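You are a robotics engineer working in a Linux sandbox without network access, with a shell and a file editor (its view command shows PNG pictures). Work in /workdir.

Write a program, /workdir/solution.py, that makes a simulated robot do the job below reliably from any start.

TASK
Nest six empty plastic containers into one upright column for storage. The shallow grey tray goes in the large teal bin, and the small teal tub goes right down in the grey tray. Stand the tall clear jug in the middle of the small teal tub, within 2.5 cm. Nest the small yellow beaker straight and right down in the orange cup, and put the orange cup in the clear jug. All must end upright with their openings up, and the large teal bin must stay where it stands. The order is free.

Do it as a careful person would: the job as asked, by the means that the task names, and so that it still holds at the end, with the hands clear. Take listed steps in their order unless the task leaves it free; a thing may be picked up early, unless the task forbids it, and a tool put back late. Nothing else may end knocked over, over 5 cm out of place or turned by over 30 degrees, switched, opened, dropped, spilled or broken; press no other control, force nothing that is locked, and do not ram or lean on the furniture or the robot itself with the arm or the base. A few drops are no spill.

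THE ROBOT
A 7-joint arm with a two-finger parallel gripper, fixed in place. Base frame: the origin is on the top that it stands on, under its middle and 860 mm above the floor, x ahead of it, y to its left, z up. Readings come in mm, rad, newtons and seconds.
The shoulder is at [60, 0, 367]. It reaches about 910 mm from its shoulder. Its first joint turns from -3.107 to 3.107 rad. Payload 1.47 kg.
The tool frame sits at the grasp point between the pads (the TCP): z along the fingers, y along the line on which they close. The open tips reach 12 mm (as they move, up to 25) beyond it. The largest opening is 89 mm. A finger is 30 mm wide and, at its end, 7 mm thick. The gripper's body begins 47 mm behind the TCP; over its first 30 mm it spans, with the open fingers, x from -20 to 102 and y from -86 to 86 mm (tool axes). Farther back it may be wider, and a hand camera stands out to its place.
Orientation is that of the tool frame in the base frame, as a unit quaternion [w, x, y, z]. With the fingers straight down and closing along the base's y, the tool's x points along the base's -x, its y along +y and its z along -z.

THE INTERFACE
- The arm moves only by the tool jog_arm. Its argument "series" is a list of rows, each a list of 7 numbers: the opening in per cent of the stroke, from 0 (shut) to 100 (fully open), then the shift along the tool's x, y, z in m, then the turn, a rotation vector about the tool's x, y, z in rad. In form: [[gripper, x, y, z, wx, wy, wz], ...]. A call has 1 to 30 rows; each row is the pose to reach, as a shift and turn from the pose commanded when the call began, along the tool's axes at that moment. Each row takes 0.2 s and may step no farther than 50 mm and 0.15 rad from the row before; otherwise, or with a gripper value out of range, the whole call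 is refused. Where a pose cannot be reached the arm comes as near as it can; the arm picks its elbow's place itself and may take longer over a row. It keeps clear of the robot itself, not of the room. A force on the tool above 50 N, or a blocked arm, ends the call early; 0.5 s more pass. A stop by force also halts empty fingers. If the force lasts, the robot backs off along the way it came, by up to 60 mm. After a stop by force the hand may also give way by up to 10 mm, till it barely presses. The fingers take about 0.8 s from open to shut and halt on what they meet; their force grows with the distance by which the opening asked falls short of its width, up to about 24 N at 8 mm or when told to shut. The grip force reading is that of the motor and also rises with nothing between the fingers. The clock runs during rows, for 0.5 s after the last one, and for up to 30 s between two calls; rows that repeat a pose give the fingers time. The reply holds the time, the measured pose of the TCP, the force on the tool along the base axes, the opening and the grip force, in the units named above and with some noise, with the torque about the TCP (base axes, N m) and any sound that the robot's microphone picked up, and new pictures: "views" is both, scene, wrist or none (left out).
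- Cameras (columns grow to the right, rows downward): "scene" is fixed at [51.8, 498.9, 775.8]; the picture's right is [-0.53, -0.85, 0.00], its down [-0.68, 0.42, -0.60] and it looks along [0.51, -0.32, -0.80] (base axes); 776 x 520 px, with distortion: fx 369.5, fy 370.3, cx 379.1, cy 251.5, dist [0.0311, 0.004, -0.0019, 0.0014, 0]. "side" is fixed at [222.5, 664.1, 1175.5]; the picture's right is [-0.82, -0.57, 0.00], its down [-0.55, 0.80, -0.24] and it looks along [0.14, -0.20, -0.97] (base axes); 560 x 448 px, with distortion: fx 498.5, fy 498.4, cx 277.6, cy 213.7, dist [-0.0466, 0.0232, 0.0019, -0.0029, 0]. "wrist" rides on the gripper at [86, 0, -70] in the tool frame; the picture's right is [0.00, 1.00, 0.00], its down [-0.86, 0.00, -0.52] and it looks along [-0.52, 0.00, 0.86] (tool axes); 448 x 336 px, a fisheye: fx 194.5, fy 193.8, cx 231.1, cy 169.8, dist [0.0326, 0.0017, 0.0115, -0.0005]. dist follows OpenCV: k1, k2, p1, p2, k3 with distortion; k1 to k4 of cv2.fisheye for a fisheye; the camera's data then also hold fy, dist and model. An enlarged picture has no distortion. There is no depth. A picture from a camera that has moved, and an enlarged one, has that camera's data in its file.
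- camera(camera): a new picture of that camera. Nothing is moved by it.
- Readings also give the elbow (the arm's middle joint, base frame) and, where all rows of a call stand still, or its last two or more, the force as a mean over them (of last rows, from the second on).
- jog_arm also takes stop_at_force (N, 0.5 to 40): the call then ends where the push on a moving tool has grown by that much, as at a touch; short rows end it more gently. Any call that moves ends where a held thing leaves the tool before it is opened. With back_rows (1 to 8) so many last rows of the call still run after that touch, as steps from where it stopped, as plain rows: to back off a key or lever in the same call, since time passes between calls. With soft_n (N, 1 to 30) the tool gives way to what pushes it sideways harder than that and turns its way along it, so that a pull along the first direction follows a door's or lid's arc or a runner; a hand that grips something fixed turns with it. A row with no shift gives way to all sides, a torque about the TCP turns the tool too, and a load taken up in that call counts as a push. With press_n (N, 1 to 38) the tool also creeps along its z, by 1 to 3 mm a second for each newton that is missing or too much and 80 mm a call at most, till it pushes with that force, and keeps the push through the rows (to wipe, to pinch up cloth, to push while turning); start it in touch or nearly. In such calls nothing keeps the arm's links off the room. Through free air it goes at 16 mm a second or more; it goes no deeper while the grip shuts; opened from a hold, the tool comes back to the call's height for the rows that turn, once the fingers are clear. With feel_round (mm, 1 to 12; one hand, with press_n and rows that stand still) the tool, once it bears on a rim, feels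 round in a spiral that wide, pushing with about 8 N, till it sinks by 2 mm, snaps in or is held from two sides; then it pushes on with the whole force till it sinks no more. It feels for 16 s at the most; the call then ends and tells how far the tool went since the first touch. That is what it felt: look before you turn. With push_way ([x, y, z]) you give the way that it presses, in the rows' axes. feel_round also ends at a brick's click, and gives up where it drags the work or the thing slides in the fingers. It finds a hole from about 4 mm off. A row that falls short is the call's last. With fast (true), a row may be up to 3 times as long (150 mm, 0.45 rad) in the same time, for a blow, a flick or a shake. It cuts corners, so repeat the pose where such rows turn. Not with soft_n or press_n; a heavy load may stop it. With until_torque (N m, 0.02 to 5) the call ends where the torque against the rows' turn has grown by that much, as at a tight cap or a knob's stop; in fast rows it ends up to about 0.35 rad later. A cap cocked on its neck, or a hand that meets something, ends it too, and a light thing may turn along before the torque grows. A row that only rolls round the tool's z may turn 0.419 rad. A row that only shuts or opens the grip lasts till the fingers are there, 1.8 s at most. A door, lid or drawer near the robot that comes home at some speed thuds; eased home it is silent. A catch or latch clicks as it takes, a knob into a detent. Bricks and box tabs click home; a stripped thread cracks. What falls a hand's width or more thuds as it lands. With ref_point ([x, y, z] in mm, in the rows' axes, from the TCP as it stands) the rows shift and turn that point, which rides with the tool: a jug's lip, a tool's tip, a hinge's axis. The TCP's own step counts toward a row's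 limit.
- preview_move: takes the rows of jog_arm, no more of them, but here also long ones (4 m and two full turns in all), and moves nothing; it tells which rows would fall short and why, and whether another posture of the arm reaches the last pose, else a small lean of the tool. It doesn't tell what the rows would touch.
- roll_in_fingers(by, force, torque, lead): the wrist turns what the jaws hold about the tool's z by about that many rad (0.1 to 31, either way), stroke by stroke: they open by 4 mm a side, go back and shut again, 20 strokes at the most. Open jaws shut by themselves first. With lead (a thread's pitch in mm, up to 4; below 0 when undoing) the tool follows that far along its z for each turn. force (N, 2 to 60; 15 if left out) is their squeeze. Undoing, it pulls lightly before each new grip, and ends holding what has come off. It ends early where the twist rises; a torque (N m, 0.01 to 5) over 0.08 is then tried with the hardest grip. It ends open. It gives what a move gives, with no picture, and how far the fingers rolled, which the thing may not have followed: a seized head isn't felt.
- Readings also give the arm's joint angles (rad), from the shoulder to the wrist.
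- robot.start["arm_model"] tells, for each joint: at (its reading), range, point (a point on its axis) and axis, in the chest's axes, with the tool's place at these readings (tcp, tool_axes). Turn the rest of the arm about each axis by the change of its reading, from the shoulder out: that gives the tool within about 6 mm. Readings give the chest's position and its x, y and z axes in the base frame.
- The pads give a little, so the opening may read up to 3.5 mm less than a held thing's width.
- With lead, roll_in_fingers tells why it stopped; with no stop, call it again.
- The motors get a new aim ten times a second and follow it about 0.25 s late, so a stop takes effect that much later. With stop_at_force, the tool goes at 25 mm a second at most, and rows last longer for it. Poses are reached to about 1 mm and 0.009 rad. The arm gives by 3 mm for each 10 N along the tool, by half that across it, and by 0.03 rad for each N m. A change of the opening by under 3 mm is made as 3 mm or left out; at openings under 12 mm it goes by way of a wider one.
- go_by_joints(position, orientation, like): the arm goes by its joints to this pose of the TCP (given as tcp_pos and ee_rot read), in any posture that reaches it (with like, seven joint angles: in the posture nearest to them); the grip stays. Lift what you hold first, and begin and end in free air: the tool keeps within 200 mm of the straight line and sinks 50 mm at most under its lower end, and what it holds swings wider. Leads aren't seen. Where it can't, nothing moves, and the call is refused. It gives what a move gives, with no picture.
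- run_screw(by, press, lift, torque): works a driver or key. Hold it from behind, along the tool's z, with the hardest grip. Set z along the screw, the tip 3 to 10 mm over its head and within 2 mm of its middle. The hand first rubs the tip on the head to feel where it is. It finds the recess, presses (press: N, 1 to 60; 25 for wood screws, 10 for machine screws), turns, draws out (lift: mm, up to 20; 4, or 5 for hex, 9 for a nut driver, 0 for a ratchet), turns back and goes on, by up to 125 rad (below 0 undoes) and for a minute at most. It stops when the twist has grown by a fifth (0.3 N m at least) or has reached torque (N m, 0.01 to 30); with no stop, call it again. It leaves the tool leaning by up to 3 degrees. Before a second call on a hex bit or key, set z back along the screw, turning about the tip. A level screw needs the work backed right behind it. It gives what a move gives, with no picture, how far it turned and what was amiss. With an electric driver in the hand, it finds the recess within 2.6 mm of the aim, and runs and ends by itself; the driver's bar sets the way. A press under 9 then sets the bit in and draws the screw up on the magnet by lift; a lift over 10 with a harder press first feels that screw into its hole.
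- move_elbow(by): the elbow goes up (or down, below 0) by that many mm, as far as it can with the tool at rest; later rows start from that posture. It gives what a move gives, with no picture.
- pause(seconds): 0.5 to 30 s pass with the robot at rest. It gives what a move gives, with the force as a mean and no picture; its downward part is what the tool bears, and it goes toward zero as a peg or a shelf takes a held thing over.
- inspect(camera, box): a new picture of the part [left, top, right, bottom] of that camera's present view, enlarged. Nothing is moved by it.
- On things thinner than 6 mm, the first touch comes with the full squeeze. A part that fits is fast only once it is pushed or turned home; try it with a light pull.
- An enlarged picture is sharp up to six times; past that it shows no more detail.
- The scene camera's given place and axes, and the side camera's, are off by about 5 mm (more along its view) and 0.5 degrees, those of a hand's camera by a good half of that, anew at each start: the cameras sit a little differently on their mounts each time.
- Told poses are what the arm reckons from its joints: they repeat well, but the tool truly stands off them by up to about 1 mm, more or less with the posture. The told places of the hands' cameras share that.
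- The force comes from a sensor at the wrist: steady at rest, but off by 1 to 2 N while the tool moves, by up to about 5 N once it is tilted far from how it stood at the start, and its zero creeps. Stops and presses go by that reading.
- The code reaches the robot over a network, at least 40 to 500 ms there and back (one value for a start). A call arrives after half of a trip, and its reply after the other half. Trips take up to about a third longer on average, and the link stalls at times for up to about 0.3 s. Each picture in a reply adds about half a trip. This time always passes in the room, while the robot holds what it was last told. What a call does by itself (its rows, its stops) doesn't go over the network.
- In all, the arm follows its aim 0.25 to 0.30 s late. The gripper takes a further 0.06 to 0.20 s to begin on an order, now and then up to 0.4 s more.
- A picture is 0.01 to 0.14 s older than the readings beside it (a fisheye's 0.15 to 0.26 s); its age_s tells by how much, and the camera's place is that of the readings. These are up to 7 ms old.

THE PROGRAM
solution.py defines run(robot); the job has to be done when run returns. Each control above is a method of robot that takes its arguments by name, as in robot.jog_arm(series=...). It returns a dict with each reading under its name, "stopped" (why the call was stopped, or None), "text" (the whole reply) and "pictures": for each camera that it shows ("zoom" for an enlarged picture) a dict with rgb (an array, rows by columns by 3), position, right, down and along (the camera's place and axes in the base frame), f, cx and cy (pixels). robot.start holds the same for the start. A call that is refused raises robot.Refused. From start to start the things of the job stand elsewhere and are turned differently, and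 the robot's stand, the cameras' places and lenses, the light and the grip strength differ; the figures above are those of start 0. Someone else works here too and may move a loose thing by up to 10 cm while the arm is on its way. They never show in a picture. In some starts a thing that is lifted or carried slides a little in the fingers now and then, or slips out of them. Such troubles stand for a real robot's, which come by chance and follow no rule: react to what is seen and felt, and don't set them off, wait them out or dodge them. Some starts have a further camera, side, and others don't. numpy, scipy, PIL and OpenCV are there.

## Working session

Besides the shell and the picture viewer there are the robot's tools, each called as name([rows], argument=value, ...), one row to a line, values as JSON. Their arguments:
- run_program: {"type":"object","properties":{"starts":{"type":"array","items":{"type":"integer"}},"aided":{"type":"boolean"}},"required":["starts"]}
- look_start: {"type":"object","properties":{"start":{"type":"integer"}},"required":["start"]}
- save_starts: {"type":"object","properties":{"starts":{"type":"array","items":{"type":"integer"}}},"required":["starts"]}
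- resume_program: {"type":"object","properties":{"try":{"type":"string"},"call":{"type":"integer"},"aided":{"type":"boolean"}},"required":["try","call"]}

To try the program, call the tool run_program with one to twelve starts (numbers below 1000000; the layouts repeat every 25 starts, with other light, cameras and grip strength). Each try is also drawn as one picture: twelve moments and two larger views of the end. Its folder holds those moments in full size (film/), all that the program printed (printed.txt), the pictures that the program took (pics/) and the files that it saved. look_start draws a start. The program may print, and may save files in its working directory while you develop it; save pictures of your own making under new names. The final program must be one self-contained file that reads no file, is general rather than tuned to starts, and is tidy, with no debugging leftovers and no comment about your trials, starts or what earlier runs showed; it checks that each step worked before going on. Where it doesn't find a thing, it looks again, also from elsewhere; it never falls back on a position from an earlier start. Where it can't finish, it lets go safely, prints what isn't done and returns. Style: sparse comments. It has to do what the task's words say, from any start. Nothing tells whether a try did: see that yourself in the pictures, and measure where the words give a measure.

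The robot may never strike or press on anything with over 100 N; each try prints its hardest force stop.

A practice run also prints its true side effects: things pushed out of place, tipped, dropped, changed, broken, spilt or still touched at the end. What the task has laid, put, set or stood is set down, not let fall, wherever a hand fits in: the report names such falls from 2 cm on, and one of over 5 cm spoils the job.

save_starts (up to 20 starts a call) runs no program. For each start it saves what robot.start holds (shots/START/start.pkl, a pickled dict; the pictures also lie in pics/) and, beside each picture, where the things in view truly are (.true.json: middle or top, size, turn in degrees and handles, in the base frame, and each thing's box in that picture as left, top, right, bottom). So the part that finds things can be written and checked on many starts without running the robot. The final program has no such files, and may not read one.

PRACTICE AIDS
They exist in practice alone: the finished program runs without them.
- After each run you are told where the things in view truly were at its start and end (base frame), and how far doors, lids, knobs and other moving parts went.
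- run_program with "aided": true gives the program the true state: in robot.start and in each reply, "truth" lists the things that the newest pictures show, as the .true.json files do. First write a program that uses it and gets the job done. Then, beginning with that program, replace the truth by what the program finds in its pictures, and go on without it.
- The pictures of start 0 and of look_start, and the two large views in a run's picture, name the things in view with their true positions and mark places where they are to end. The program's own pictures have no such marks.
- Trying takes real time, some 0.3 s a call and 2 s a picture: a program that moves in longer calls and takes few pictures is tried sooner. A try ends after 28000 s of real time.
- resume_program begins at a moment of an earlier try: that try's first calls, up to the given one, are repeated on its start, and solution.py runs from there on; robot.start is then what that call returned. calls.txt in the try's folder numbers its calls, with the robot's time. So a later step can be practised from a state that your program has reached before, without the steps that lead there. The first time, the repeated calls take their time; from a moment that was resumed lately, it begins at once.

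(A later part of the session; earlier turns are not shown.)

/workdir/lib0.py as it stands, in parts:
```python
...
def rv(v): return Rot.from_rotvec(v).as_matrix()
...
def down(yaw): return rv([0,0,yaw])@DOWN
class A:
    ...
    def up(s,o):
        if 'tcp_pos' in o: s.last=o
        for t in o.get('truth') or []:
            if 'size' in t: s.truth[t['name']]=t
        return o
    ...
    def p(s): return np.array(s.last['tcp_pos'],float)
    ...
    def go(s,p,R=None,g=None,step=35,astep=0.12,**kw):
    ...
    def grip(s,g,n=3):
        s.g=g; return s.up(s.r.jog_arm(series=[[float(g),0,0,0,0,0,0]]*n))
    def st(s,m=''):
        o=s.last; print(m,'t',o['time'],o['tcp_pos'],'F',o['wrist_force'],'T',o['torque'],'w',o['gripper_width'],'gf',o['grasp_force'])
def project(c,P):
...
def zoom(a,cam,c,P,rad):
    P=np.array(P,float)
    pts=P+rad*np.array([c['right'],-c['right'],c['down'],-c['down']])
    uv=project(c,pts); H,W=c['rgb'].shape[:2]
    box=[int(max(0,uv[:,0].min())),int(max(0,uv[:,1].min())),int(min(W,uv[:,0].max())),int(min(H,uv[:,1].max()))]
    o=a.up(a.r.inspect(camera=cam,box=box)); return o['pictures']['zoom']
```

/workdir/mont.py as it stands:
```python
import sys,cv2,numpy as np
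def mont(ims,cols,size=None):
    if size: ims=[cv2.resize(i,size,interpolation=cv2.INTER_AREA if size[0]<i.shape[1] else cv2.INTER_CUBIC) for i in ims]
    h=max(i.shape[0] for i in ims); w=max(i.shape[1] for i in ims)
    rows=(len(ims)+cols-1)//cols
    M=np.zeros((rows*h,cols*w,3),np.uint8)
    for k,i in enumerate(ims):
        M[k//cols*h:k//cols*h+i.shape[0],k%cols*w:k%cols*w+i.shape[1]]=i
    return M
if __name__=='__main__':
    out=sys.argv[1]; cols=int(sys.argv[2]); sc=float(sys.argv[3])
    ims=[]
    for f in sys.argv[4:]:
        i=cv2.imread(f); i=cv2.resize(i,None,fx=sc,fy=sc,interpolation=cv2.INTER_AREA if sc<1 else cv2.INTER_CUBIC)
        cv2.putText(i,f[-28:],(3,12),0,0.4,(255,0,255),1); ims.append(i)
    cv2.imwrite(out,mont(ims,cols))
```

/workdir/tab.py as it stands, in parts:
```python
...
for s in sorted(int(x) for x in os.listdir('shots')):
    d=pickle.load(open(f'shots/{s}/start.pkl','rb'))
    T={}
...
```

View /workdir/v/a.png

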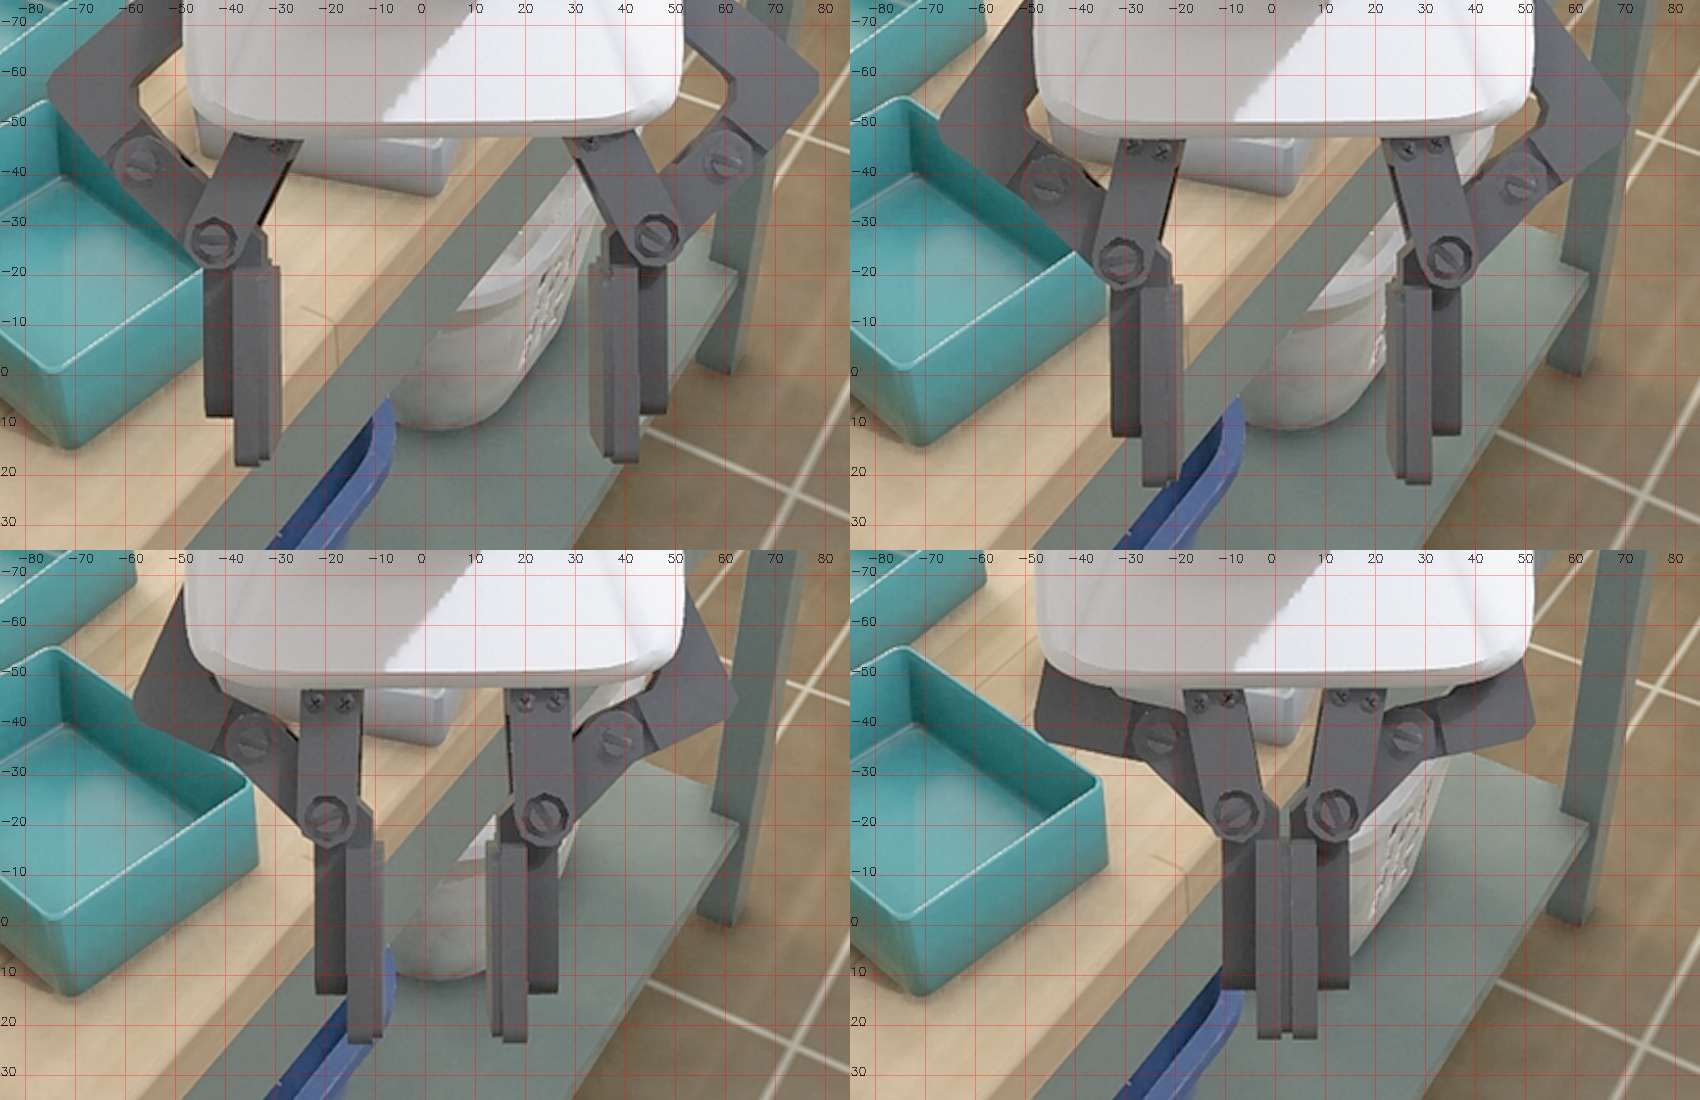

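View /workdir/v/b.png

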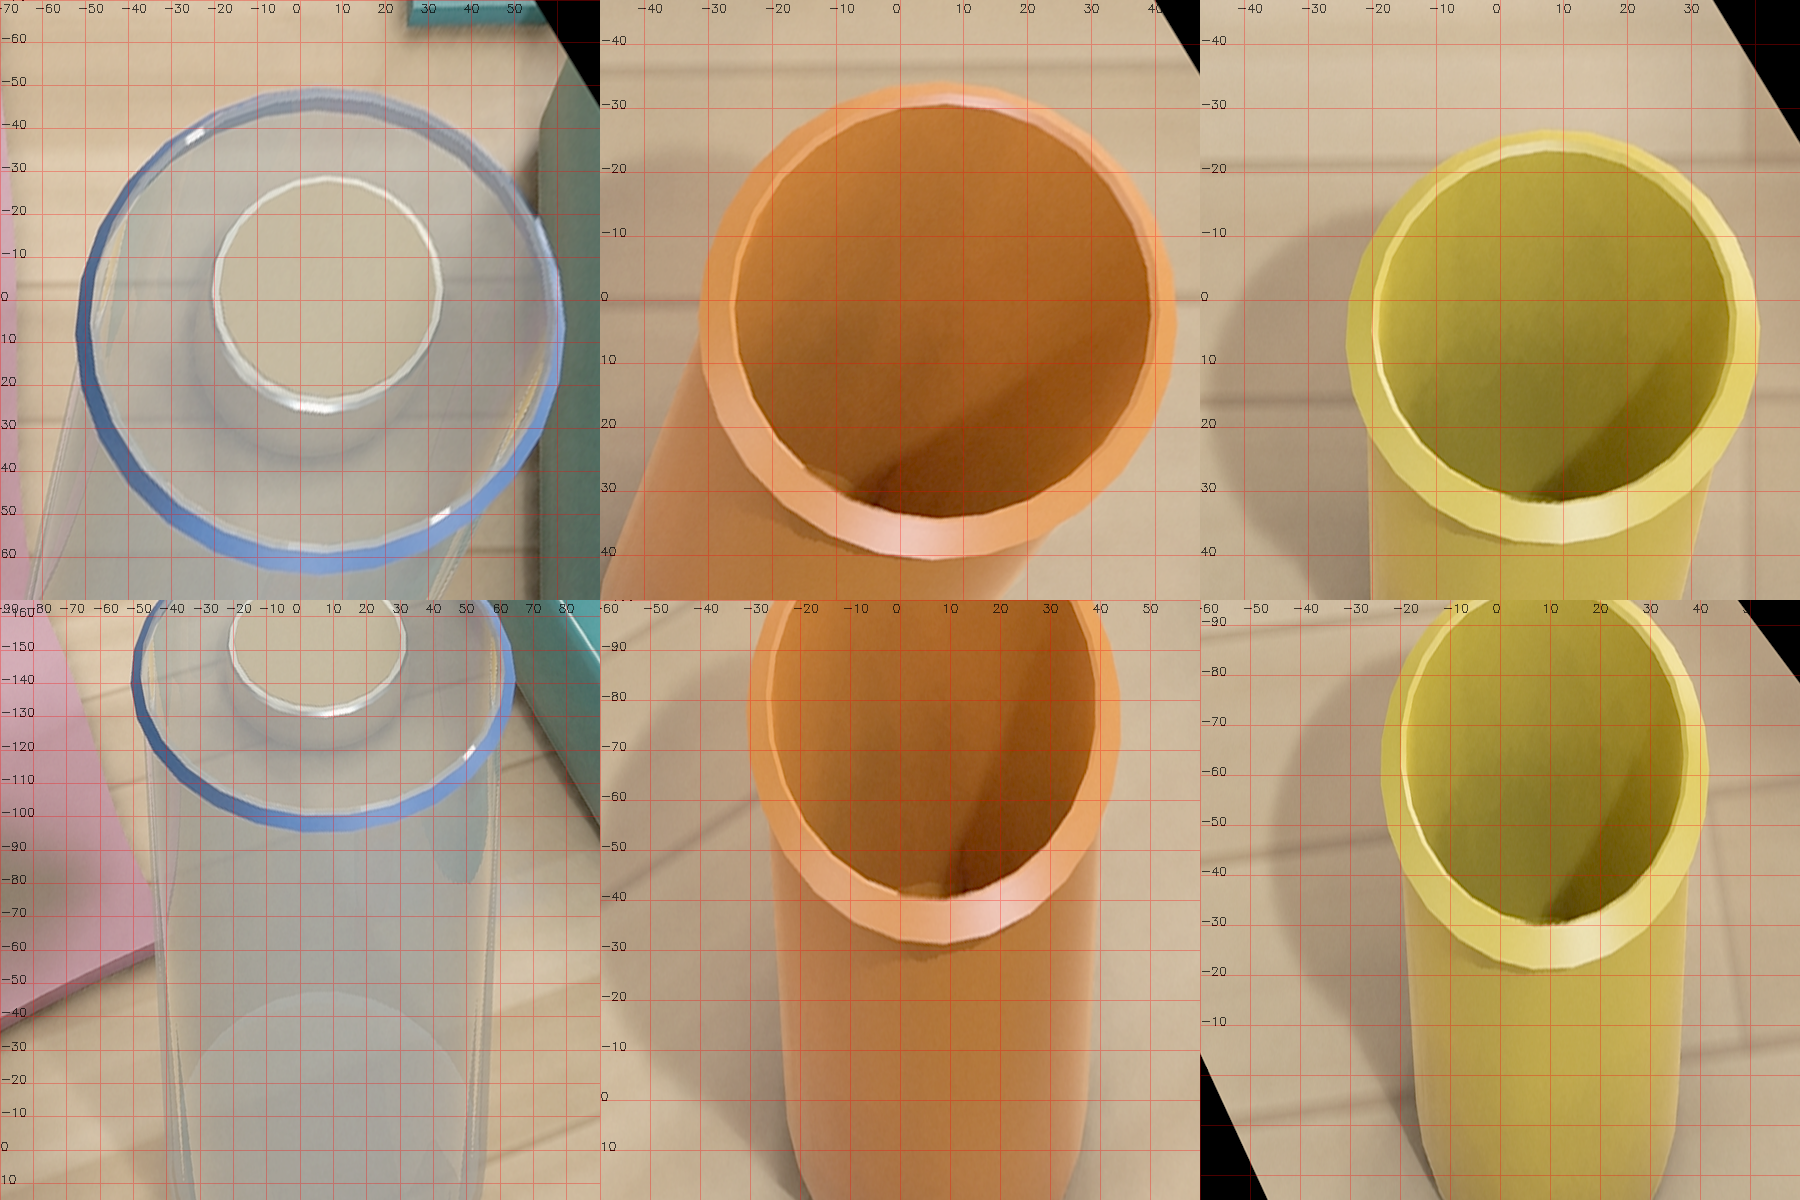

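```bash
cd /workdir
cat > ex2.py <<'E'
def run(robot):
    a=A(robot); T=dict(a.truth)
    def C(n): return np.array(T[n]['centre'][:2])
    def P(xy,z): return np.array([xy[0],xy[1],z])
    def pause(m):
        o=a.up(robot.pause(seconds=1)); print(m,o['tcp_pos'],'mean',o.get('mean force'),'T',o['torque'],'w',o['gripper_width'],'gf',o['grasp_force'])
    def see(n):
        o=a.up(robot.camera(camera='wrist')); print('   truth',a.truth[n])
    for n,h,wo in (('measuring cup',80,64),('small beaker',70,52)):
        c=C(n); yw=np.radians(T[n]['yaw']%36)
        R=down(yw)
        a.go(P(c,220),R,g=100); a.go(P(c,h+8),R); a.go(P(c,h+8),R); pause('free')
        for dy in (0,18):
            R=down(yw-np.radians(dy)); a.go(P(c,h+8),R)
            a.grip(0,6); a.st('%s outside top dy %d'%(n,dy)); a.grip(100,5)
        a.go(P(c,h-22),R); a.grip(0,6); a.st(n+' outside low'); 
        a.go(P(c,h-12),R); pause('lifted'); a.go(P(c,h-22),R,step=5); a.grip(100,5)
        a.go(P(c,h+50),R); a.grip(20,5); see(n)
        c=np.array(a.truth[n]['centre'][:2])
        a.go(P(c,h+14),R); a.grip(wo,6); a.st(n+' inside'); pause('inside')
        a.go(P(c,h+34),R,step=10); pause('inside lifted'); see(n); print(a.last['text'])
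        a.go(P(c,h+14),R,step=5); a.grip(20,5); a.st('released')
        a.go(P(c,h+50),R); see(n)
        c=np.array(a.truth[n]['centre'][:2])
        r=T[n]['size'][0]/2-2.5
        q=c+R[:2,1]*r
        a.go(P(q,h+50),R,g=25); a.go(P(q,h+5),R); a.grip(0,6); a.st(n+' wall'); a.go(P(q,h+25),R,step=10); pause('wall lifted'); see(n)
        a.go(P(q,h+5),R,step=5); a.grip(25,4); a.go(P(q,220),R)
    c=C('litre jug'); R=down(0)
    a.go(P(c,230),R,g=0)
    for g in (0,25,37,50,75):
        a.go(P(c,145),R,g=g); a.grip(g,4); a.go(P(c,85),R,step=4,stop_at_force=3); a.st('jug depth g=%d'%g)
    a.go(P(c,200),R,g=25); see('litre jug')
    q=c+np.array([0,-52]); a.go(P(q,200),R); a.go(P(q,148),R); pause('free'); a.grip(0,6); a.st('jug wall'); a.go(P(q,170),R,step=10); pause('lifted'); see('litre jug')
    a.go(P(q,148),R,step=5); a.grip(25,4); a.go(P(q,230),R)
    t=T['capsule tub']; yw=np.radians(t['yaw']-90); R=down(yw); q=C('capsule tub')+R[:2,1]*84
    a.go(P(q,230),R); a.go(P(q,64),R); pause('free'); a.grip(0,6); a.st('tub wall'); a.go(P(q,90),R,step=10); pause('lifted'); see('capsule tub')
    a.go(P(q,64),R,step=5); a.grip(25,4); a.go(P(q,230),R)
E
cat lib0.py ex2.py > solution.py
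```

```text
(no output)
```

run_program(starts=[1], aided=true)

```text
start 1: the program ran to its end; ended at 175 s after 114 calls; force stops 2, the hardest at 68 N; side effects: none; picture: runs/004_start1/film.png
truly, at the start (base frame, mm): lotion tray middle [879.0, -53.0, 20.0], turned -164.0 degrees; room caddy middle [700.0, 200.0, 30.0], turned 180.0 degrees; capsule tub middle [638.0, -20.0, 30.0], turned 78.0 degrees; litre jug middle [420.0, 60.0, 75.0], turned 180.0 degrees; small beaker middle [267.0, -46.0, 35.0], turned 15.0 degrees; measuring cup middle [440.0, -104.0, 40.0], turned 114.0 degrees
truly, at the end (base frame, mm): lotion tray middle [879.0, -53.0, 20.0], turned -164.0 degrees; room caddy middle [700.0, 200.0, 30.0], turned 180.0 degrees; capsule tub middle [638.0, -20.0, 30.0], turned 78.0 degrees; litre jug middle [420.0, 52.0, 75.0], turned -180.0 degrees; small beaker middle [266.0, -57.0, 35.0], turned 16.0 degrees; measuring cup middle [444.0, -92.0, 40.0], turned 114.0 degrees; open wax tin middle [480.0, 230.0, 7.0], turned 180.0 degrees
truly, parts that move: table scale tare button slides from 0 (shut) to 2 (open) mm: -0 at the start, -0 to -0 on the way, -0 at the end
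l beaker', 'centre': [265.0, -45.0, 37.0], 'size': [60.0, 57.0, 70.0], 'yaw': 16.0, 'tilt': 6, 'foot_top_z': [-1.0, 76.0]}
STOP stopped in row 5: the force on the tool passed its limit at 68 N (the readings are from after the stop); the commanded pose is now the measured one
STOP stopped in row 10: the force on the tool changed by as much as was asked; the commanded pose now lies on the row's line, as far along as the tool got
jug depth g=0 t 121.3 [420.0, 60.5, 114.5] F [-0.3, -0.2, 1.2] T [0.0, -0.01, -0.01] w 0.0 gf 22.0
STOP stopped in row 10: the force on the tool changed by as much as was asked; the commanded pose now lies on the row's line, as far along as the tool got
jug depth g=25 t 126.8 [420.7, 59.8, 116.0] F [0.2, 0.0, 0.9] T [0.02, 0.06, 0.01] w 22.0 gf 0.0
STOP stopped in row 9: the force on the tool changed by as much as was asked; the commanded pose now lies on the row's line, as far along as the tool got
jug depth g=37 t 132.3 [419.9, 60.1, 117.4] F [0.3, 0.0, 0.6] T [0.0, 0.07, 0.01] w 32.8 gf 0.0
STOP stopped in row 9: the force on the tool changed by as much as was asked; the commanded pose now lies on the row's line, as far along as the tool got
jug depth g=50 t 137.6 [420.4, 59.6, 120.5] F [0.4, 0.1, 0.7] T [-0.02, 0.04, 0.0] w 43.9 gf 0.0
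STOP stopped in row 6: the force on the tool changed by as much as was asked; the commanded pose now lies on the row's line, as far along as the tool got
jug depth g=75 t 142.4 [420.5, 59.9, 128.1] F [0.2, 0.0, 0.3] T [0.01, 0.04, 0.0] w 67.0 gf 0.1
   truth {'name': 'litre jug', 'centre': [420.0, 60.0, 75.0], 'size': [110.0, 105.0, 150.0], 'yaw': -179.0, 'tilt': 0, 'foot_top_z': [0.0, 150.0]}
free [420.0, 8.7, 147.8] mean [0.15, 0.26, 0.1] T [-0.03, 0.04, 0.01] w 21.6 gf 0.1
jug wall t 150.0 [420.0, 8.7, 148.4] F [-0.2, 0.7, 2.6] T [0.35, 0.08, 0.04] w 3.2 gf 25.3
lifted [420.1, 8.8, 168.9] mean [0.18, 0.08, -0.96] T [-0.02, 0.04, -0.01] w 3.2 gf 25.3
   truth {'name': 'litre jug', 'centre': [420.0, 54.0, 94.0], 'size': [110.0, 105.0, 150.0], 'yaw': -180.0, 'tilt': 3, 'foot_top_z': [15.0, 172.0]}
free [655.2, 62.0, 64.1] mean [0.15, 0.24, 0.0] T [-0.02, 0.04, 0.01] w 22.0 gf 0.0
tub wall t 166.5 [655.2, 62.0, 64.0] F [0.1, 0.2, 0.1] T [0.04, -0.03, 0.0] w 2.9 gf 24.6
lifted [655.2, 62.3, 89.7] mean [0.36, 0.26, -1.47] T [0.09, 0.06, 0.01] w 2.9 gf 25.1
   truth {'name': 'capsule tub', 'centre': [637.0, -20.0, 55.0], 'size': [170.0, 130.0, 60.0], 'yaw': 78.0, 'tilt': 0, 'foot_top_z': [25.0, 86.0]}
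```

```bash
cd /workdir; cut -c1-220 runs/004_start1/printed.txt | head -70
```

```text
free [439.8, -104.8, 87.8] mean [0.23, 0.09, 0.01] T [-0.01, 0.03, 0.01] w 88.9 gf 0.0
measuring cup outside top dy 0 t 9.2 [439.8, -103.4, 88.2] F [0.0, 0.1, 0.2] T [0.0, 0.02, 0.0] w 66.2 gf 27.9
measuring cup outside top dy 18 t 14.9 [440.3, -103.9, 88.0] F [0.1, 0.0, 0.0] T [-0.02, 0.01, 0.0] w 69.5 gf 28.2
measuring cup outside low t 20.1 [439.8, -104.4, 58.2] F [0.1, 0.0, 0.0] T [-0.01, 0.02, 0.01] w 69.1 gf 27.1
lifted [439.8, -103.9, 67.5] mean [0.25, -0.01, -0.34] T [0.0, 0.03, 0.0] w 69.1 gf 27.7
   truth {'name': 'measuring cup', 'centre': [440.0, -104.0, 40.0], 'size': [70.0, 67.0, 80.0], 'yaw': 114.0, 'tilt': 0, 'foot_top_z': [0.0, 80.0]}
measuring cup inside t 33.5 [439.9, -103.4, 93.7] F [0.2, 0.0, 0.1] T [0.01, 0.05, 0.01] w 57.6 gf 0.1
inside [440.0, -103.4, 93.7] mean [0.25, -0.06, -0.04] T [0.02, 0.05, 0.01] w 57.6 gf 0.0
inside lifted [440.1, -104.4, 114.4] mean [0.29, -0.01, -0.47] T [0.0, 0.05, 0.0] w 57.6 gf 0.2
   truth {'name': 'measuring cup', 'centre': [439.0, -104.0, 61.0], 'size': [70.0, 67.0, 80.0], 'yaw': 115.0, 'tilt': 0, 'foot_top_z': [20.0, 101.0]}
time: 38.1
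tcp_pos: [440.1, -104.4, 114.4]
ee_rot: [0.0, 0.105, 0.994, -0.002]
wrist_force: [0.3, 0.1, -0.4]
mean force: [0.29, -0.01, -0.47]
torque: [0.0, 0.05, 0.0]
gripper_width: 57.6
grasp_force: 0.2
joint angles: [0.059, 0.211, -0.305, 2.525, 0.148, 0.419, 2.979]
elbow: [171.1, -8.8, 643.1]
chest position: [-0.1, -0.1, 367.1]
chest axes: [[1.0, 0.0, 0.0], [0.0, 1.0, 0.0], [0.0, 0.0, 1.0]]
released t 42.4 [442.5, -105.1, 97.5] F [-0.3, -1.0, 7.0] T [-0.2, 0.07, -0.01] w 18.4 gf 0.7
   truth {'name': 'measuring cup', 'centre': [443.0, -95.0, 40.0], 'size': [70.0, 67.0, 80.0], 'yaw': 114.0, 'tilt': 0, 'foot_top_z': [0.0, 80.0]}
measuring cup wall t 48.0 [449.7, -63.5, 85.2] F [-0.5, -0.3, 3.5] T [-0.25, 0.14, -0.04] w 7.9 gf 28.0
wall lifted [449.4, -62.4, 103.7] mean [0.35, 0.07, -0.37] T [-0.01, 0.07, 0.0] w 7.6 gf 27.4
   truth {'name': 'measuring cup', 'centre': [444.0, -90.0, 58.0], 'size': [70.0, 67.0, 80.0], 'yaw': 114.0, 'tilt': 3, 'foot_top_z': [16.0, 101.0]}
free [267.7, -46.3, 78.0] mean [0.22, 0.07, 0.21] T [0.01, 0.04, 0.0] w 88.9 gf 0.1
small beaker outside top dy 0 t 66.2 [266.7, -46.7, 77.9] F [0.4, 0.4, 0.3] T [-0.03, 0.05, 0.01] w 56.9 gf 27.8
small beaker outside top dy 18 t 72.5 [266.8, -45.3, 77.8] F [0.4, 0.2, 0.5] T [-0.05, 0.05, 0.01] w 59.8 gf 27.5
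small beaker outside low t 78.2 [266.6, -46.2, 48.8] F [0.3, 0.3, 0.2] T [-0.03, 0.06, 0.0] w 58.7 gf 27.3
lifted [267.5, -46.4, 57.5] mean [0.24, 0.18, -0.26] T [-0.02, 0.05, 0.01] w 58.7 gf 27.3
   truth {'name': 'small beaker', 'centre': [267.0, -45.0, 35.0], 'size': [60.0, 57.0, 70.0], 'yaw': 16.0, 'tilt': 0, 'foot_top_z': [0.0, 70.0]}
small beaker inside t 92.0 [266.6, -45.3, 84.0] F [-0.1, 0.3, 0.2] T [-0.05, 0.0, 0.01] w 54.7 gf 0.1
inside [267.1, -45.7, 86.1] mean [-0.62, 0.51, 6.21] T [0.01, 0.05, 0.01] w 45.7 gf 0.1
inside lifted [266.9, -44.4, 102.1] mean [0.32, 0.13, -0.29] T [-0.01, 0.06, 0.0] w 44.6 gf 0.1
   truth {'name': 'small beaker', 'centre': [266.0, -45.0, 51.0], 'size': [60.0, 57.0, 70.0], 'yaw': 15.0, 'tilt': 0, 'foot_top_z': [16.0, 86.0]}
time: 96.3
tcp_pos: [266.9, -44.4, 102.1]
ee_rot: [0.0, 0.026, 1.0, -0.002]
wrist_force: [0.4, 0.1, -0.3]
mean force: [0.32, 0.13, -0.29]
torque: [-0.01, 0.06, 0.0]
gripper_width: 44.6
grasp_force: 0.1
joint angles: [1.901, 1.014, -1.581, 3.021, 1.484, 1.016, 2.096]
elbow: [29.0, 252.0, 522.1]
chest position: [-0.1, -0.1, 367.1]
chest axes: [[1.0, 0.0, 0.0], [0.0, 1.0, 0.0], [0.0, 0.0, 1.0]]
released t 100.5 [267.9, -46.9, 87.4] F [-0.1, -0.3, 11.3] T [-0.29, 0.08, 0.0] w 18.0 gf 0.1
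   truth {'name': 'small beaker', 'centre': [266.0, -41.0, 35.0], 'size': [60.0, 57.0, 70.0], 'yaw': 15.0, 'tilt': 0, 'foot_top_z': [0.0, 70.0]}
STOP stopped in row 2: the force on the tool passed its limit at 50 N (the readings are from after the stop); the commanded pose is now the measured one
small beaker wall t 106.7 [268.4, -21.7, 94.7] F [0.2, 0.6, 3.1] T [-0.01, 0.02, 0.01] w 0.0 gf 21.8
STOP stopped in row 1: the held thing left the tool; the commanded pose is now the measured one
wall lifted [267.2, -14.3, 95.0] mean [0.4, -0.02, 0.56] T [-0.01, 0.03, 0.0] w 0.0 gf 21.8
   truth {'name': 'small beaker', 'centre': [265.0, -45.0, 37.0], 'size': [60.0, 57.0, 70.0], 'yaw': 16.0, 'tilt': 6, 'foot_top_z': [-1.0, 76.0]}
STOP stopped in row 5: the force on the tool passed its limit at 68 N (the readings are from after the stop); the commanded pose is now the measured one
STOP stopped in row 10: the force on the tool changed by as much as was asked; the commanded pose now lies on the row's line, as far along as the tool got
jug depth g=0 t 121.3 [420.0, 60.5, 114.5] F [-0.3, -0.2, 1.2] T [0.0, -0.01, -0.01] w 0.0 gf 22.0
STOP stopped in row 10: the force on the tool changed by as much as was asked; the commanded pose now lies on the row's line, as far along as the tool got
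jug depth g=25 t 126.8 [420.7, 59.8, 116.0] F [0.2, 0.0, 0.9] T [0.02, 0.06, 0.01] w 22.0 gf 0.0
STOP stopped in row 9: the force on the tool changed by as much as was asked; the commanded pose now lies on the row's line, as far along as the tool got
jug depth g=37 t 132.3 [419.9, 60.1, 117.4] F [0.3, 0.0, 0.6] T [0.0, 0.07, 0.01] w 32.8 gf 0.0
STOP stopped in row 9: the force on the tool changed by as much as was asked; the commanded pose now lies on the row's line, as far along as the tool got
jug depth g=50 t 137.6 [420.4, 59.6, 120.5] F [0.4, 0.1, 0.7] T [-0.02, 0.04, 0.0] w 43.9 gf 0.0
STOP stopped in row 6: the force on the tool changed by as much as was asked; the commanded pose now lies on the row's line, as far along as the tool got
jug depth g=75 t 142.4 [420.5, 59.9, 128.1] F [0.2, 0.0, 0.3] T [0.01, 0.04, 0.0] w 67.0 gf 0.1
   truth {'name': 'litre jug', 'centre': [420.0, 60.0, 75.0], 'size': [110.0, 105.0, 150.0], 'yaw': -179.0, 'tilt': 0, 'foot_top_z': [0.0, 150.0]}
free [420.0, 8.7, 147.8] mean [0.15, 0.26, 0.1] T [-0.03, 0.04, 0.01] w 21.6 gf 0.1
jug wall t 150.0 [420.0, 8.7, 148.4] F [-0.2, 0.7, 2.6] T [0.35, 0.08, 0.04] w 3.2 gf 25.3
```

```bash
cd /workdir
cat > ex3.py <<'E'
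def run(robot):
    a=A(robot); T=dict(a.truth)
    def C(n): return np.array(a.truth[n]['centre'][:2])
    def P(xy,z): return np.array([xy[0],xy[1],z])
    def see(*ns):
        o=a.up(robot.camera(camera='wrist'))
        for n in ns: t=a.truth[n]; print('   truth',n,t['centre'],t['yaw'],t['tilt'],t['foot_top_z'])
    B,U,J='small beaker','measuring cup','litre jug'
    a.go([400,-100,330],down(np.radians(80))); a.go([400,-100,330],down(np.radians(170)))
    y0=np.radians(195); R=down(y0); c=C(B)
    a.go(P(c,180),R,g=85); a.go(P(c,80),R); a.go(P(c,80),R); a.grip(0,6); a.st('grip')
    off=c-a.p[:2]; print('off',off)
    a.go(P(c,180),R); see(B,U)
    c=C(U)
    for dl in (0,18):
        R=down(y0+np.radians(114-15-108+dl))
        a.go(P(c,166),R); a.go(P(c,166),R); see(B,U)
        for d in ([0,0],[1,0],[-1,0],[0,1],[0,-1],[2,0],[0,2],[-2,0],[0,-2]):
            q=c+np.array(d); a.go(P(q,165),R); a.go(P(q,165),R); a.go(P(q,150),R,step=3,stop_at_force=5); print(dl,d,np.round(a.p-P(c,160),1),a.last['wrist_force'])
            a.go(P(a.p,166),R)
        see(B,U); c=C(U)
    pickle.dump(a.last,open('last.pkl','wb'))
    for d in ([0,0],[0,3],[0,-3],[3,0],[-3,0],[3,3]):
        c=C(U); q=c+np.array(d); fw=R[:,0]; ax=R[:,1]
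        def pose(th,depth,back):
            Rt=rv(np.cross(fw,[0,0,1])*-np.radians(th))@R
            edge=P(q,80-depth)+fw*(29.5-back)
            return edge-Rt@np.array([29.5,0,80]),Rt
        a.go(*pose(12,-8,7)); a.go(*pose(12,3,7),step=4,stop_at_force=5); a.st('dip')
        a.go(*pose(12,3,-1.5),step=3,stop_at_force=5); a.st('fwd')
        a.go(*pose(0,4,-1),astep=0.03,stop_at_force=5); a.st('up')
        a.go(*pose(0,20,0),step=4,stop_at_force=5); a.st('in %s'%d); see(B,U)
        a.go(P(a.p,170),R); see(U)
E
cat lib0.py ex3.py > solution.py
```

```text
(no output)
```

run_program(starts=[1], aided=true)

```text
start 1: the program ran to its end; ended at 155 s after 136 calls; force stops 0; side effects: small beaker is still touched; picture: runs/005_start1/film.png
truly, at the start (base frame, mm): lotion tray middle [879.0, -53.0, 20.0], turned -164.0 degrees; room caddy middle [700.0, 200.0, 30.0], turned 180.0 degrees; capsule tub middle [638.0, -20.0, 30.0], turned 78.0 degrees; litre jug middle [420.0, 60.0, 75.0], turned 180.0 degrees; small beaker middle [267.0, -46.0, 35.0], turned 15.0 degrees; measuring cup middle [440.0, -104.0, 40.0], turned 114.0 degrees
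truly, at the end (base frame, mm): lotion tray middle [879.0, -53.0, 20.0], turned -164.0 degrees; room caddy middle [700.0, 200.0, 30.0], turned 180.0 degrees; capsule tub middle [638.0, -20.0, 30.0], turned 78.0 degrees; litre jug middle [420.0, 60.0, 75.0], turned 180.0 degrees; small beaker middle [443.0, -100.0, 126.0], turned 24.0 degrees; measuring cup middle [443.0, -102.0, 40.0], turned 114.0 degrees; open wax tin middle [480.0, 230.0, 7.0], turned 180.0 degrees; face cloth middle [288.0, 227.0, 3.0], its own corners [[381.0, 337.0, 3.0], [184.0, 322.0, 3.0], [198.0, 124.0, 3.0], [395.0, 139.0, 3.0]], 100% lying open
0.8, -100.6, 139.4] F [0.3, 0.1, 0.0] T [-0.03, 0.04, 0.0] w 56.9 gf 27.1
   truth small beaker [441.0, -100.0, 95.0] 24.0 0 [59.0, 130.0]
   truth measuring cup [440.0, -104.0, 40.0] 114.0 0 [0.0, 80.0]
   truth measuring cup [440.0, -104.0, 40.0] 114.0 0 [0.0, 80.0]
dip t 121.3 [449.4, -102.9, 161.6] F [0.1, 0.1, 0.0] T [0.01, 0.02, 0.0] w 56.9 gf 27.9
fwd t 122.6 [457.3, -99.2, 161.1] F [0.2, 0.0, -0.3] T [0.02, 0.02, 0.0] w 56.9 gf 27.8
up t 124.7 [441.0, -107.1, 156.6] F [0.2, 0.2, -0.4] T [-0.01, 0.05, 0.0] w 56.9 gf 27.6
in [0, -3] t 126.5 [439.9, -106.4, 140.1] F [0.3, 0.0, 0.0] T [0.01, 0.06, 0.01] w 56.9 gf 27.5
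   truth small beaker [440.0, -106.0, 95.0] 24.0 0 [60.0, 130.0]
   truth measuring cup [440.0, -104.0, 40.0] 114.0 0 [0.0, 80.0]
   truth measuring cup [440.0, -104.0, 40.0] 114.0 0 [0.0, 80.0]
dip t 130.2 [452.9, -99.7, 161.1] F [0.2, -0.1, -0.3] T [0.03, 0.02, 0.0] w 56.9 gf 27.9
fwd t 131.5 [460.2, -96.4, 161.2] F [0.2, -0.1, -0.2] T [0.02, 0.02, 0.01] w 56.9 gf 27.7
up t 133.8 [443.9, -103.6, 156.2] F [-0.2, 0.0, -0.4] T [0.01, -0.02, 0.01] w 56.9 gf 28.5
in [3, 0] t 135.5 [443.1, -103.8, 139.7] F [0.2, 0.1, -0.2] T [0.0, 0.04, 0.0] w 56.9 gf 27.7
   truth small beaker [443.0, -104.0, 95.0] 24.0 0 [60.0, 130.0]
   truth measuring cup [441.0, -103.0, 40.0] 114.0 0 [0.0, 80.0]
   truth measuring cup [441.0, -103.0, 40.0] 114.0 0 [0.0, 80.0]
dip t 139.2 [447.5, -99.3, 161.8] F [0.0, 0.2, -0.1] T [-0.02, 0.01, 0.01] w 56.9 gf 27.4
fwd t 140.5 [454.3, -94.8, 161.1] F [0.2, 0.1, -0.2] T [0.01, 0.03, 0.0] w 56.9 gf 27.8
up t 142.6 [439.6, -103.9, 156.3] F [0.4, 0.3, -0.3] T [-0.04, 0.07, 0.0] w 56.9 gf 27.4
in [-3, 0] t 144.2 [437.6, -102.3, 139.8] F [0.4, 0.2, -0.2] T [-0.02, 0.06, 0.0] w 56.9 gf 27.5
   truth small beaker [438.0, -102.0, 95.0] 24.0 0 [60.0, 130.0]
   truth measuring cup [440.0, -103.0, 40.0] 114.0 0 [0.0, 80.0]
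   truth measuring cup [440.0, -103.0, 40.0] 114.0 0 [0.0, 80.0]
dip t 148.2 [451.6, -95.5, 161.9] F [0.1, 0.5, 0.0] T [-0.06, 0.0, 0.01] w 56.9 gf 27.5
fwd t 149.7 [460.8, -91.9, 161.1] F [0.0, 0.1, -0.1] T [-0.02, 0.03, 0.0] w 56.9 gf 27.3
up t 151.9 [444.4, -100.6, 156.9] F [0.2, 0.2, -0.3] T [-0.01, 0.04, -0.01] w 56.9 gf 28.0
in [3, 3] t 153.6 [442.7, -99.5, 139.1] F [0.3, 0.2, -0.1] T [-0.01, 0.04, 0.0] w 56.9 gf 27.9
   truth small beaker [443.0, -99.0, 94.0] 25.0 0 [59.0, 129.0]
   truth measuring cup [443.0, -102.0, 40.0] 114.0 0 [0.0, 80.0]
   truth measuring cup [443.0, -102.0, 40.0] 114.0 0 [0.0, 80.0]
```

```bash
cd /workdir; cut -c1-170 $(ls -d runs/* | tail -1)/printed.txt | sed 's/STOP stopped in row \([0-9]*\): the force on the tool changed.*/STOP \1/'
```

```text
grip t 13.0 [266.5, -45.9, 80.3] F [-0.3, -0.3, 0.2] T [0.03, -0.08, -0.01] w 56.9 gf 27.9
off [ 0.5 -0.1]
   truth small beaker [266.0, -46.0, 135.0] 15.0 0 [99.0, 170.0]
   truth measuring cup [440.0, -104.0, 40.0] 114.0 0 [0.0, 80.0]
   truth small beaker [439.0, -104.0, 121.0] 6.0 0 [86.0, 156.0]
   truth measuring cup [440.0, -104.0, 40.0] 114.0 0 [0.0, 80.0]
0 [0, 0] [ 0.  -0.3 -9.6] [0.1, -0.1, -0.1]
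0 [1, 0] [ 0.9 -0.3 -9.4] [0.3, -0.1, -0.1]
0 [-1, 0] [ -1.1   0.8 -10.4] [0.3, -0.1, -0.1]
0 [0, 1] [  0.2   1.1 -10.4] [0.3, -0.1, -0.2]
0 [0, -1] [ -0.6  -1.3 -10.8] [0.2, 0.0, -0.1]
0 [2, 0] [  1.9   0.2 -10.5] [0.2, 0.1, 0.0]
0 [0, 2] [ -0.6   2.8 -10. ] [0.2, 0.0, -0.1]
0 [-2, 0] [-2.3  0.9 -9.7] [0.2, 0.0, -0.1]
0 [0, -2] [  0.   -2.1 -10.1] [0.1, -0.1, -0.2]
   truth small beaker [440.0, -106.0, 121.0] 7.0 0 [86.0, 156.0]
   truth measuring cup [440.0, -104.0, 40.0] 114.0 0 [0.0, 80.0]
   truth small beaker [439.0, -104.0, 121.0] 24.0 0 [85.0, 156.0]
   truth measuring cup [440.0, -104.0, 40.0] 114.0 0 [0.0, 80.0]
18 [0, 0] [ -0.1  -0.4 -10.8] [0.3, 0.0, -0.2]
18 [1, 0] [  1.   -0.1 -10.7] [0.3, 0.1, -0.1]
18 [-1, 0] [ -1.7   0.5 -10.8] [0.2, 0.2, -0.6]
18 [0, 1] [ 0.5  1.7 -9.3] [0.3, 0.4, -0.2]
18 [0, -1] [ -1.   -1.1 -10.9] [0.4, 0.2, -0.1]
18 [2, 0] [  2.1   0.1 -10.1] [0.3, 0.3, -0.1]
18 [0, 2] [-0.8  1.6 -9.8] [0.3, 0.0, 0.0]
18 [-2, 0] [-2.5  0.2 -9.1] [0.3, 0.1, 0.1]
18 [0, -2] [ 0.1 -1.7 -9.5] [0.3, 0.2, 0.1]
   truth small beaker [439.0, -106.0, 121.0] 24.0 0 [86.0, 156.0]
   truth measuring cup [440.0, -104.0, 40.0] 114.0 0 [0.0, 80.0]
dip t 103.7 [449.6, -99.6, 161.0] F [0.2, 0.2, 0.1] T [-0.02, 0.02, 0.0] w 56.9 gf 27.7
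fwd t 105.0 [457.0, -96.4, 161.9] F [0.1, 0.2, -0.2] T [-0.02, 0.01, 0.0] w 56.9 gf 27.7
up t 107.1 [441.0, -104.0, 156.4] F [0.4, 0.3, -0.1] T [-0.04, 0.06, -0.01] w 56.9 gf 27.8
in [0, 0] t 108.8 [439.9, -103.6, 139.5] F [0.3, 0.1, -0.1] T [-0.02, 0.05, 0.01] w 56.9 gf 27.7
   truth small beaker [440.0, -103.0, 94.0] 24.0 0 [59.0, 130.0]
   truth measuring cup [440.0, -104.0, 40.0] 114.0 0 [0.0, 80.0]
   truth measuring cup [440.0, -104.0, 40.0] 114.0 0 [0.0, 80.0]
dip t 112.4 [449.8, -96.7, 161.3] F [0.0, 0.2, 0.2] T [0.0, -0.01, 0.01] w 56.9 gf 28.2
fwd t 113.7 [456.7, -93.3, 162.1] F [0.1, 0.1, -0.2] T [-0.01, 0.01, 0.0] w 56.9 gf 27.6
up t 115.8 [440.2, -100.6, 156.0] F [0.3, 0.0, -0.2] T [0.0, 0.04, 0.0] w 56.9 gf 27.6
in [0, 3] t 117.5 [440.8, -100.6, 139.4] F [0.3, 0.1, 0.0] T [-0.03, 0.04, 0.0] w 56.9 gf 27.1
   truth small beaker [441.0, -100.0, 95.0] 24.0 0 [59.0, 130.0]
   truth measuring cup [440.0, -104.0, 40.0] 114.0 0 [0.0, 80.0]
   truth measuring cup [440.0, -104.0, 40.0] 114.0 0 [0.0, 80.0]
dip t 121.3 [449.4, -102.9, 161.6] F [0.1, 0.1, 0.0] T [0.01, 0.02, 0.0] w 56.9 gf 27.9
fwd t 122.6 [457.3, -99.2, 161.1] F [0.2, 0.0, -0.3] T [0.02, 0.02, 0.0] w 56.9 gf 27.8
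up t 124.7 [441.0, -107.1, 156.6] F [0.2, 0.2, -0.4] T [-0.01, 0.05, 0.0] w 56.9 gf 27.6
in [0, -3] t 126.5 [439.9, -106.4, 140.1] F [0.3, 0.0, 0.0] T [0.01, 0.06, 0.01] w 56.9 gf 27.5
   truth small beaker [440.0, -106.0, 95.0] 24.0 0 [60.0, 130.0]
   truth measuring cup [440.0, -104.0, 40.0] 114.0 0 [0.0, 80.0]
   truth measuring cup [440.0, -104.0, 40.0] 114.0 0 [0.0, 80.0]
dip t 130.2 [452.9, -99.7, 161.1] F [0.2, -0.1, -0.3] T [0.03, 0.02, 0.0] w 56.9 gf 27.9
fwd t 131.5 [460.2, -96.4, 161.2] F [0.2, -0.1, -0.2] T [0.02, 0.02, 0.01] w 56.9 gf 27.7
up t 133.8 [443.9, -103.6, 156.2] F [-0.2, 0.0, -0.4] T [0.01, -0.02, 0.01] w 56.9 gf 28.5
in [3, 0] t 135.5 [443.1, -103.8, 139.7] F [0.2, 0.1, -0.2] T [0.0, 0.04, 0.0] w 56.9 gf 27.7
   truth small beaker [443.0, -104.0, 95.0] 24.0 0 [60.0, 130.0]
   truth measuring cup [441.0, -103.0, 40.0] 114.0 0 [0.0, 80.0]
   truth measuring cup [441.0, -103.0, 40.0] 114.0 0 [0.0, 80.0]
dip t 139.2 [447.5, -99.3, 161.8] F [0.0, 0.2, -0.1] T [-0.02, 0.01, 0.01] w 56.9 gf 27.4
fwd t 140.5 [454.3, -94.8, 161.1] F [0.2, 0.1, -0.2] T [0.01, 0.03, 0.0] w 56.9 gf 27.8
up t 142.6 [439.6, -103.9, 156.3] F [0.4, 0.3, -0.3] T [-0.04, 0.07, 0.0] w 56.9 gf 27.4
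in [-3, 0] t 144.2 [437.6, -102.3, 139.8] F [0.4, 0.2, -0.2] T [-0.02, 0.06, 0.0] w 56.9 gf 27.5
   truth small beaker [438.0, -102.0, 95.0] 24.0 0 [60.0, 130.0]
   truth measuring cup [440.0, -103.0, 40.0] 114.0 0 [0.0, 80.0]
   truth measuring cup [440.0, -103.0, 40.0] 114.0 0 [0.0, 80.0]
dip t 148.2 [451.6, -95.5, 161.9] F [0.1, 0.5, 0.0] T [-0.06, 0.0, 0.01] w 56.9 gf 27.5
fwd t 149.7 [460.8, -91.9, 161.1] F [0.0, 0.1, -0.1] T [-0.02, 0.03, 0.0] w 56.9 gf 27.3
up t 151.9 [444.4, -100.6, 156.9] F [0.2, 0.2, -0.3] T [-0.01, 0.04, -0.01] w 56.9 gf 28.0
in [3, 3] t 153.6 [442.7, -99.5, 139.1] F [0.3, 0.2, -0.1] T [-0.01, 0.04, 0.0] w 56.9 gf 27.9
   truth small beaker [443.0, -99.0, 94.0] 25.0 0 [59.0, 129.0]
   truth measuring cup [443.0, -102.0, 40.0] 114.0 0 [0.0, 80.0]
   truth measuring cup [443.0, -102.0, 40.0] 114.0 0 [0.0, 80.0]
```

```bash
cd /workdir
python3 - <<'E'
import pickle,cv2,numpy as np
from mont import mont
from lib0 import *
def rect(c,O,U,V,ur,vr,s=5,gs=50):
    u=np.arange(ur[0],ur[1],1/s); v=np.arange(vr[0],vr[1],1/s)
    uu,vv=np.meshgrid(u,v)
    P=O+uu.reshape(-1,1)*U+vv.reshape(-1,1)*V
    m=project(c,P).reshape(len(v),len(u),2).astype(np.float32)
    im=cv2.remap(c['rgb'],m[...,0],m[...,1],cv2.INTER_CUBIC)[...,::-1].copy()
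    g=im.copy()
    for a in range(int(np.ceil(ur[0]/gs))*gs,ur[1],gs):
        cv2.line(g,(int((a-ur[0])*s),0),(int((a-ur[0])*s),im.shape[0]),(0,0,255),1); cv2.putText(im,str(a),(int((a-ur[0])*s)-8,12),0,0.35,(0,255,0),1)
    for a in range(int(np.ceil(vr[0]/gs))*gs,vr[1],gs):
        cv2.line(g,(0,int((a-vr[0])*s)),(im.shape[1],int((a-vr[0])*s)),(0,0,255),1); cv2.putText(im,str(-a),(0,int((a-vr[0])*s)),0,0.35,(0,255,0),1)
    return cv2.addWeighted(im,0.7,g,0.3,0)
ims=[]
for s,cam in [(0,'scene'),(6,'scene'),(7,'scene'),(13,'scene'),(6,'side'),(31,'side')]:
    c=pickle.load(open(f'shots/{s}/start.pkl','rb'))['pictures'][cam]
    ims.append(rect(c,np.array([0,0,100.]),np.array([1,0,0]),np.array([0,-1,0]),(-220,280),(-220,220),s=1))
cv2.imwrite('v/a.png',mont(ims,3))
E
```

```text
(no output)
```

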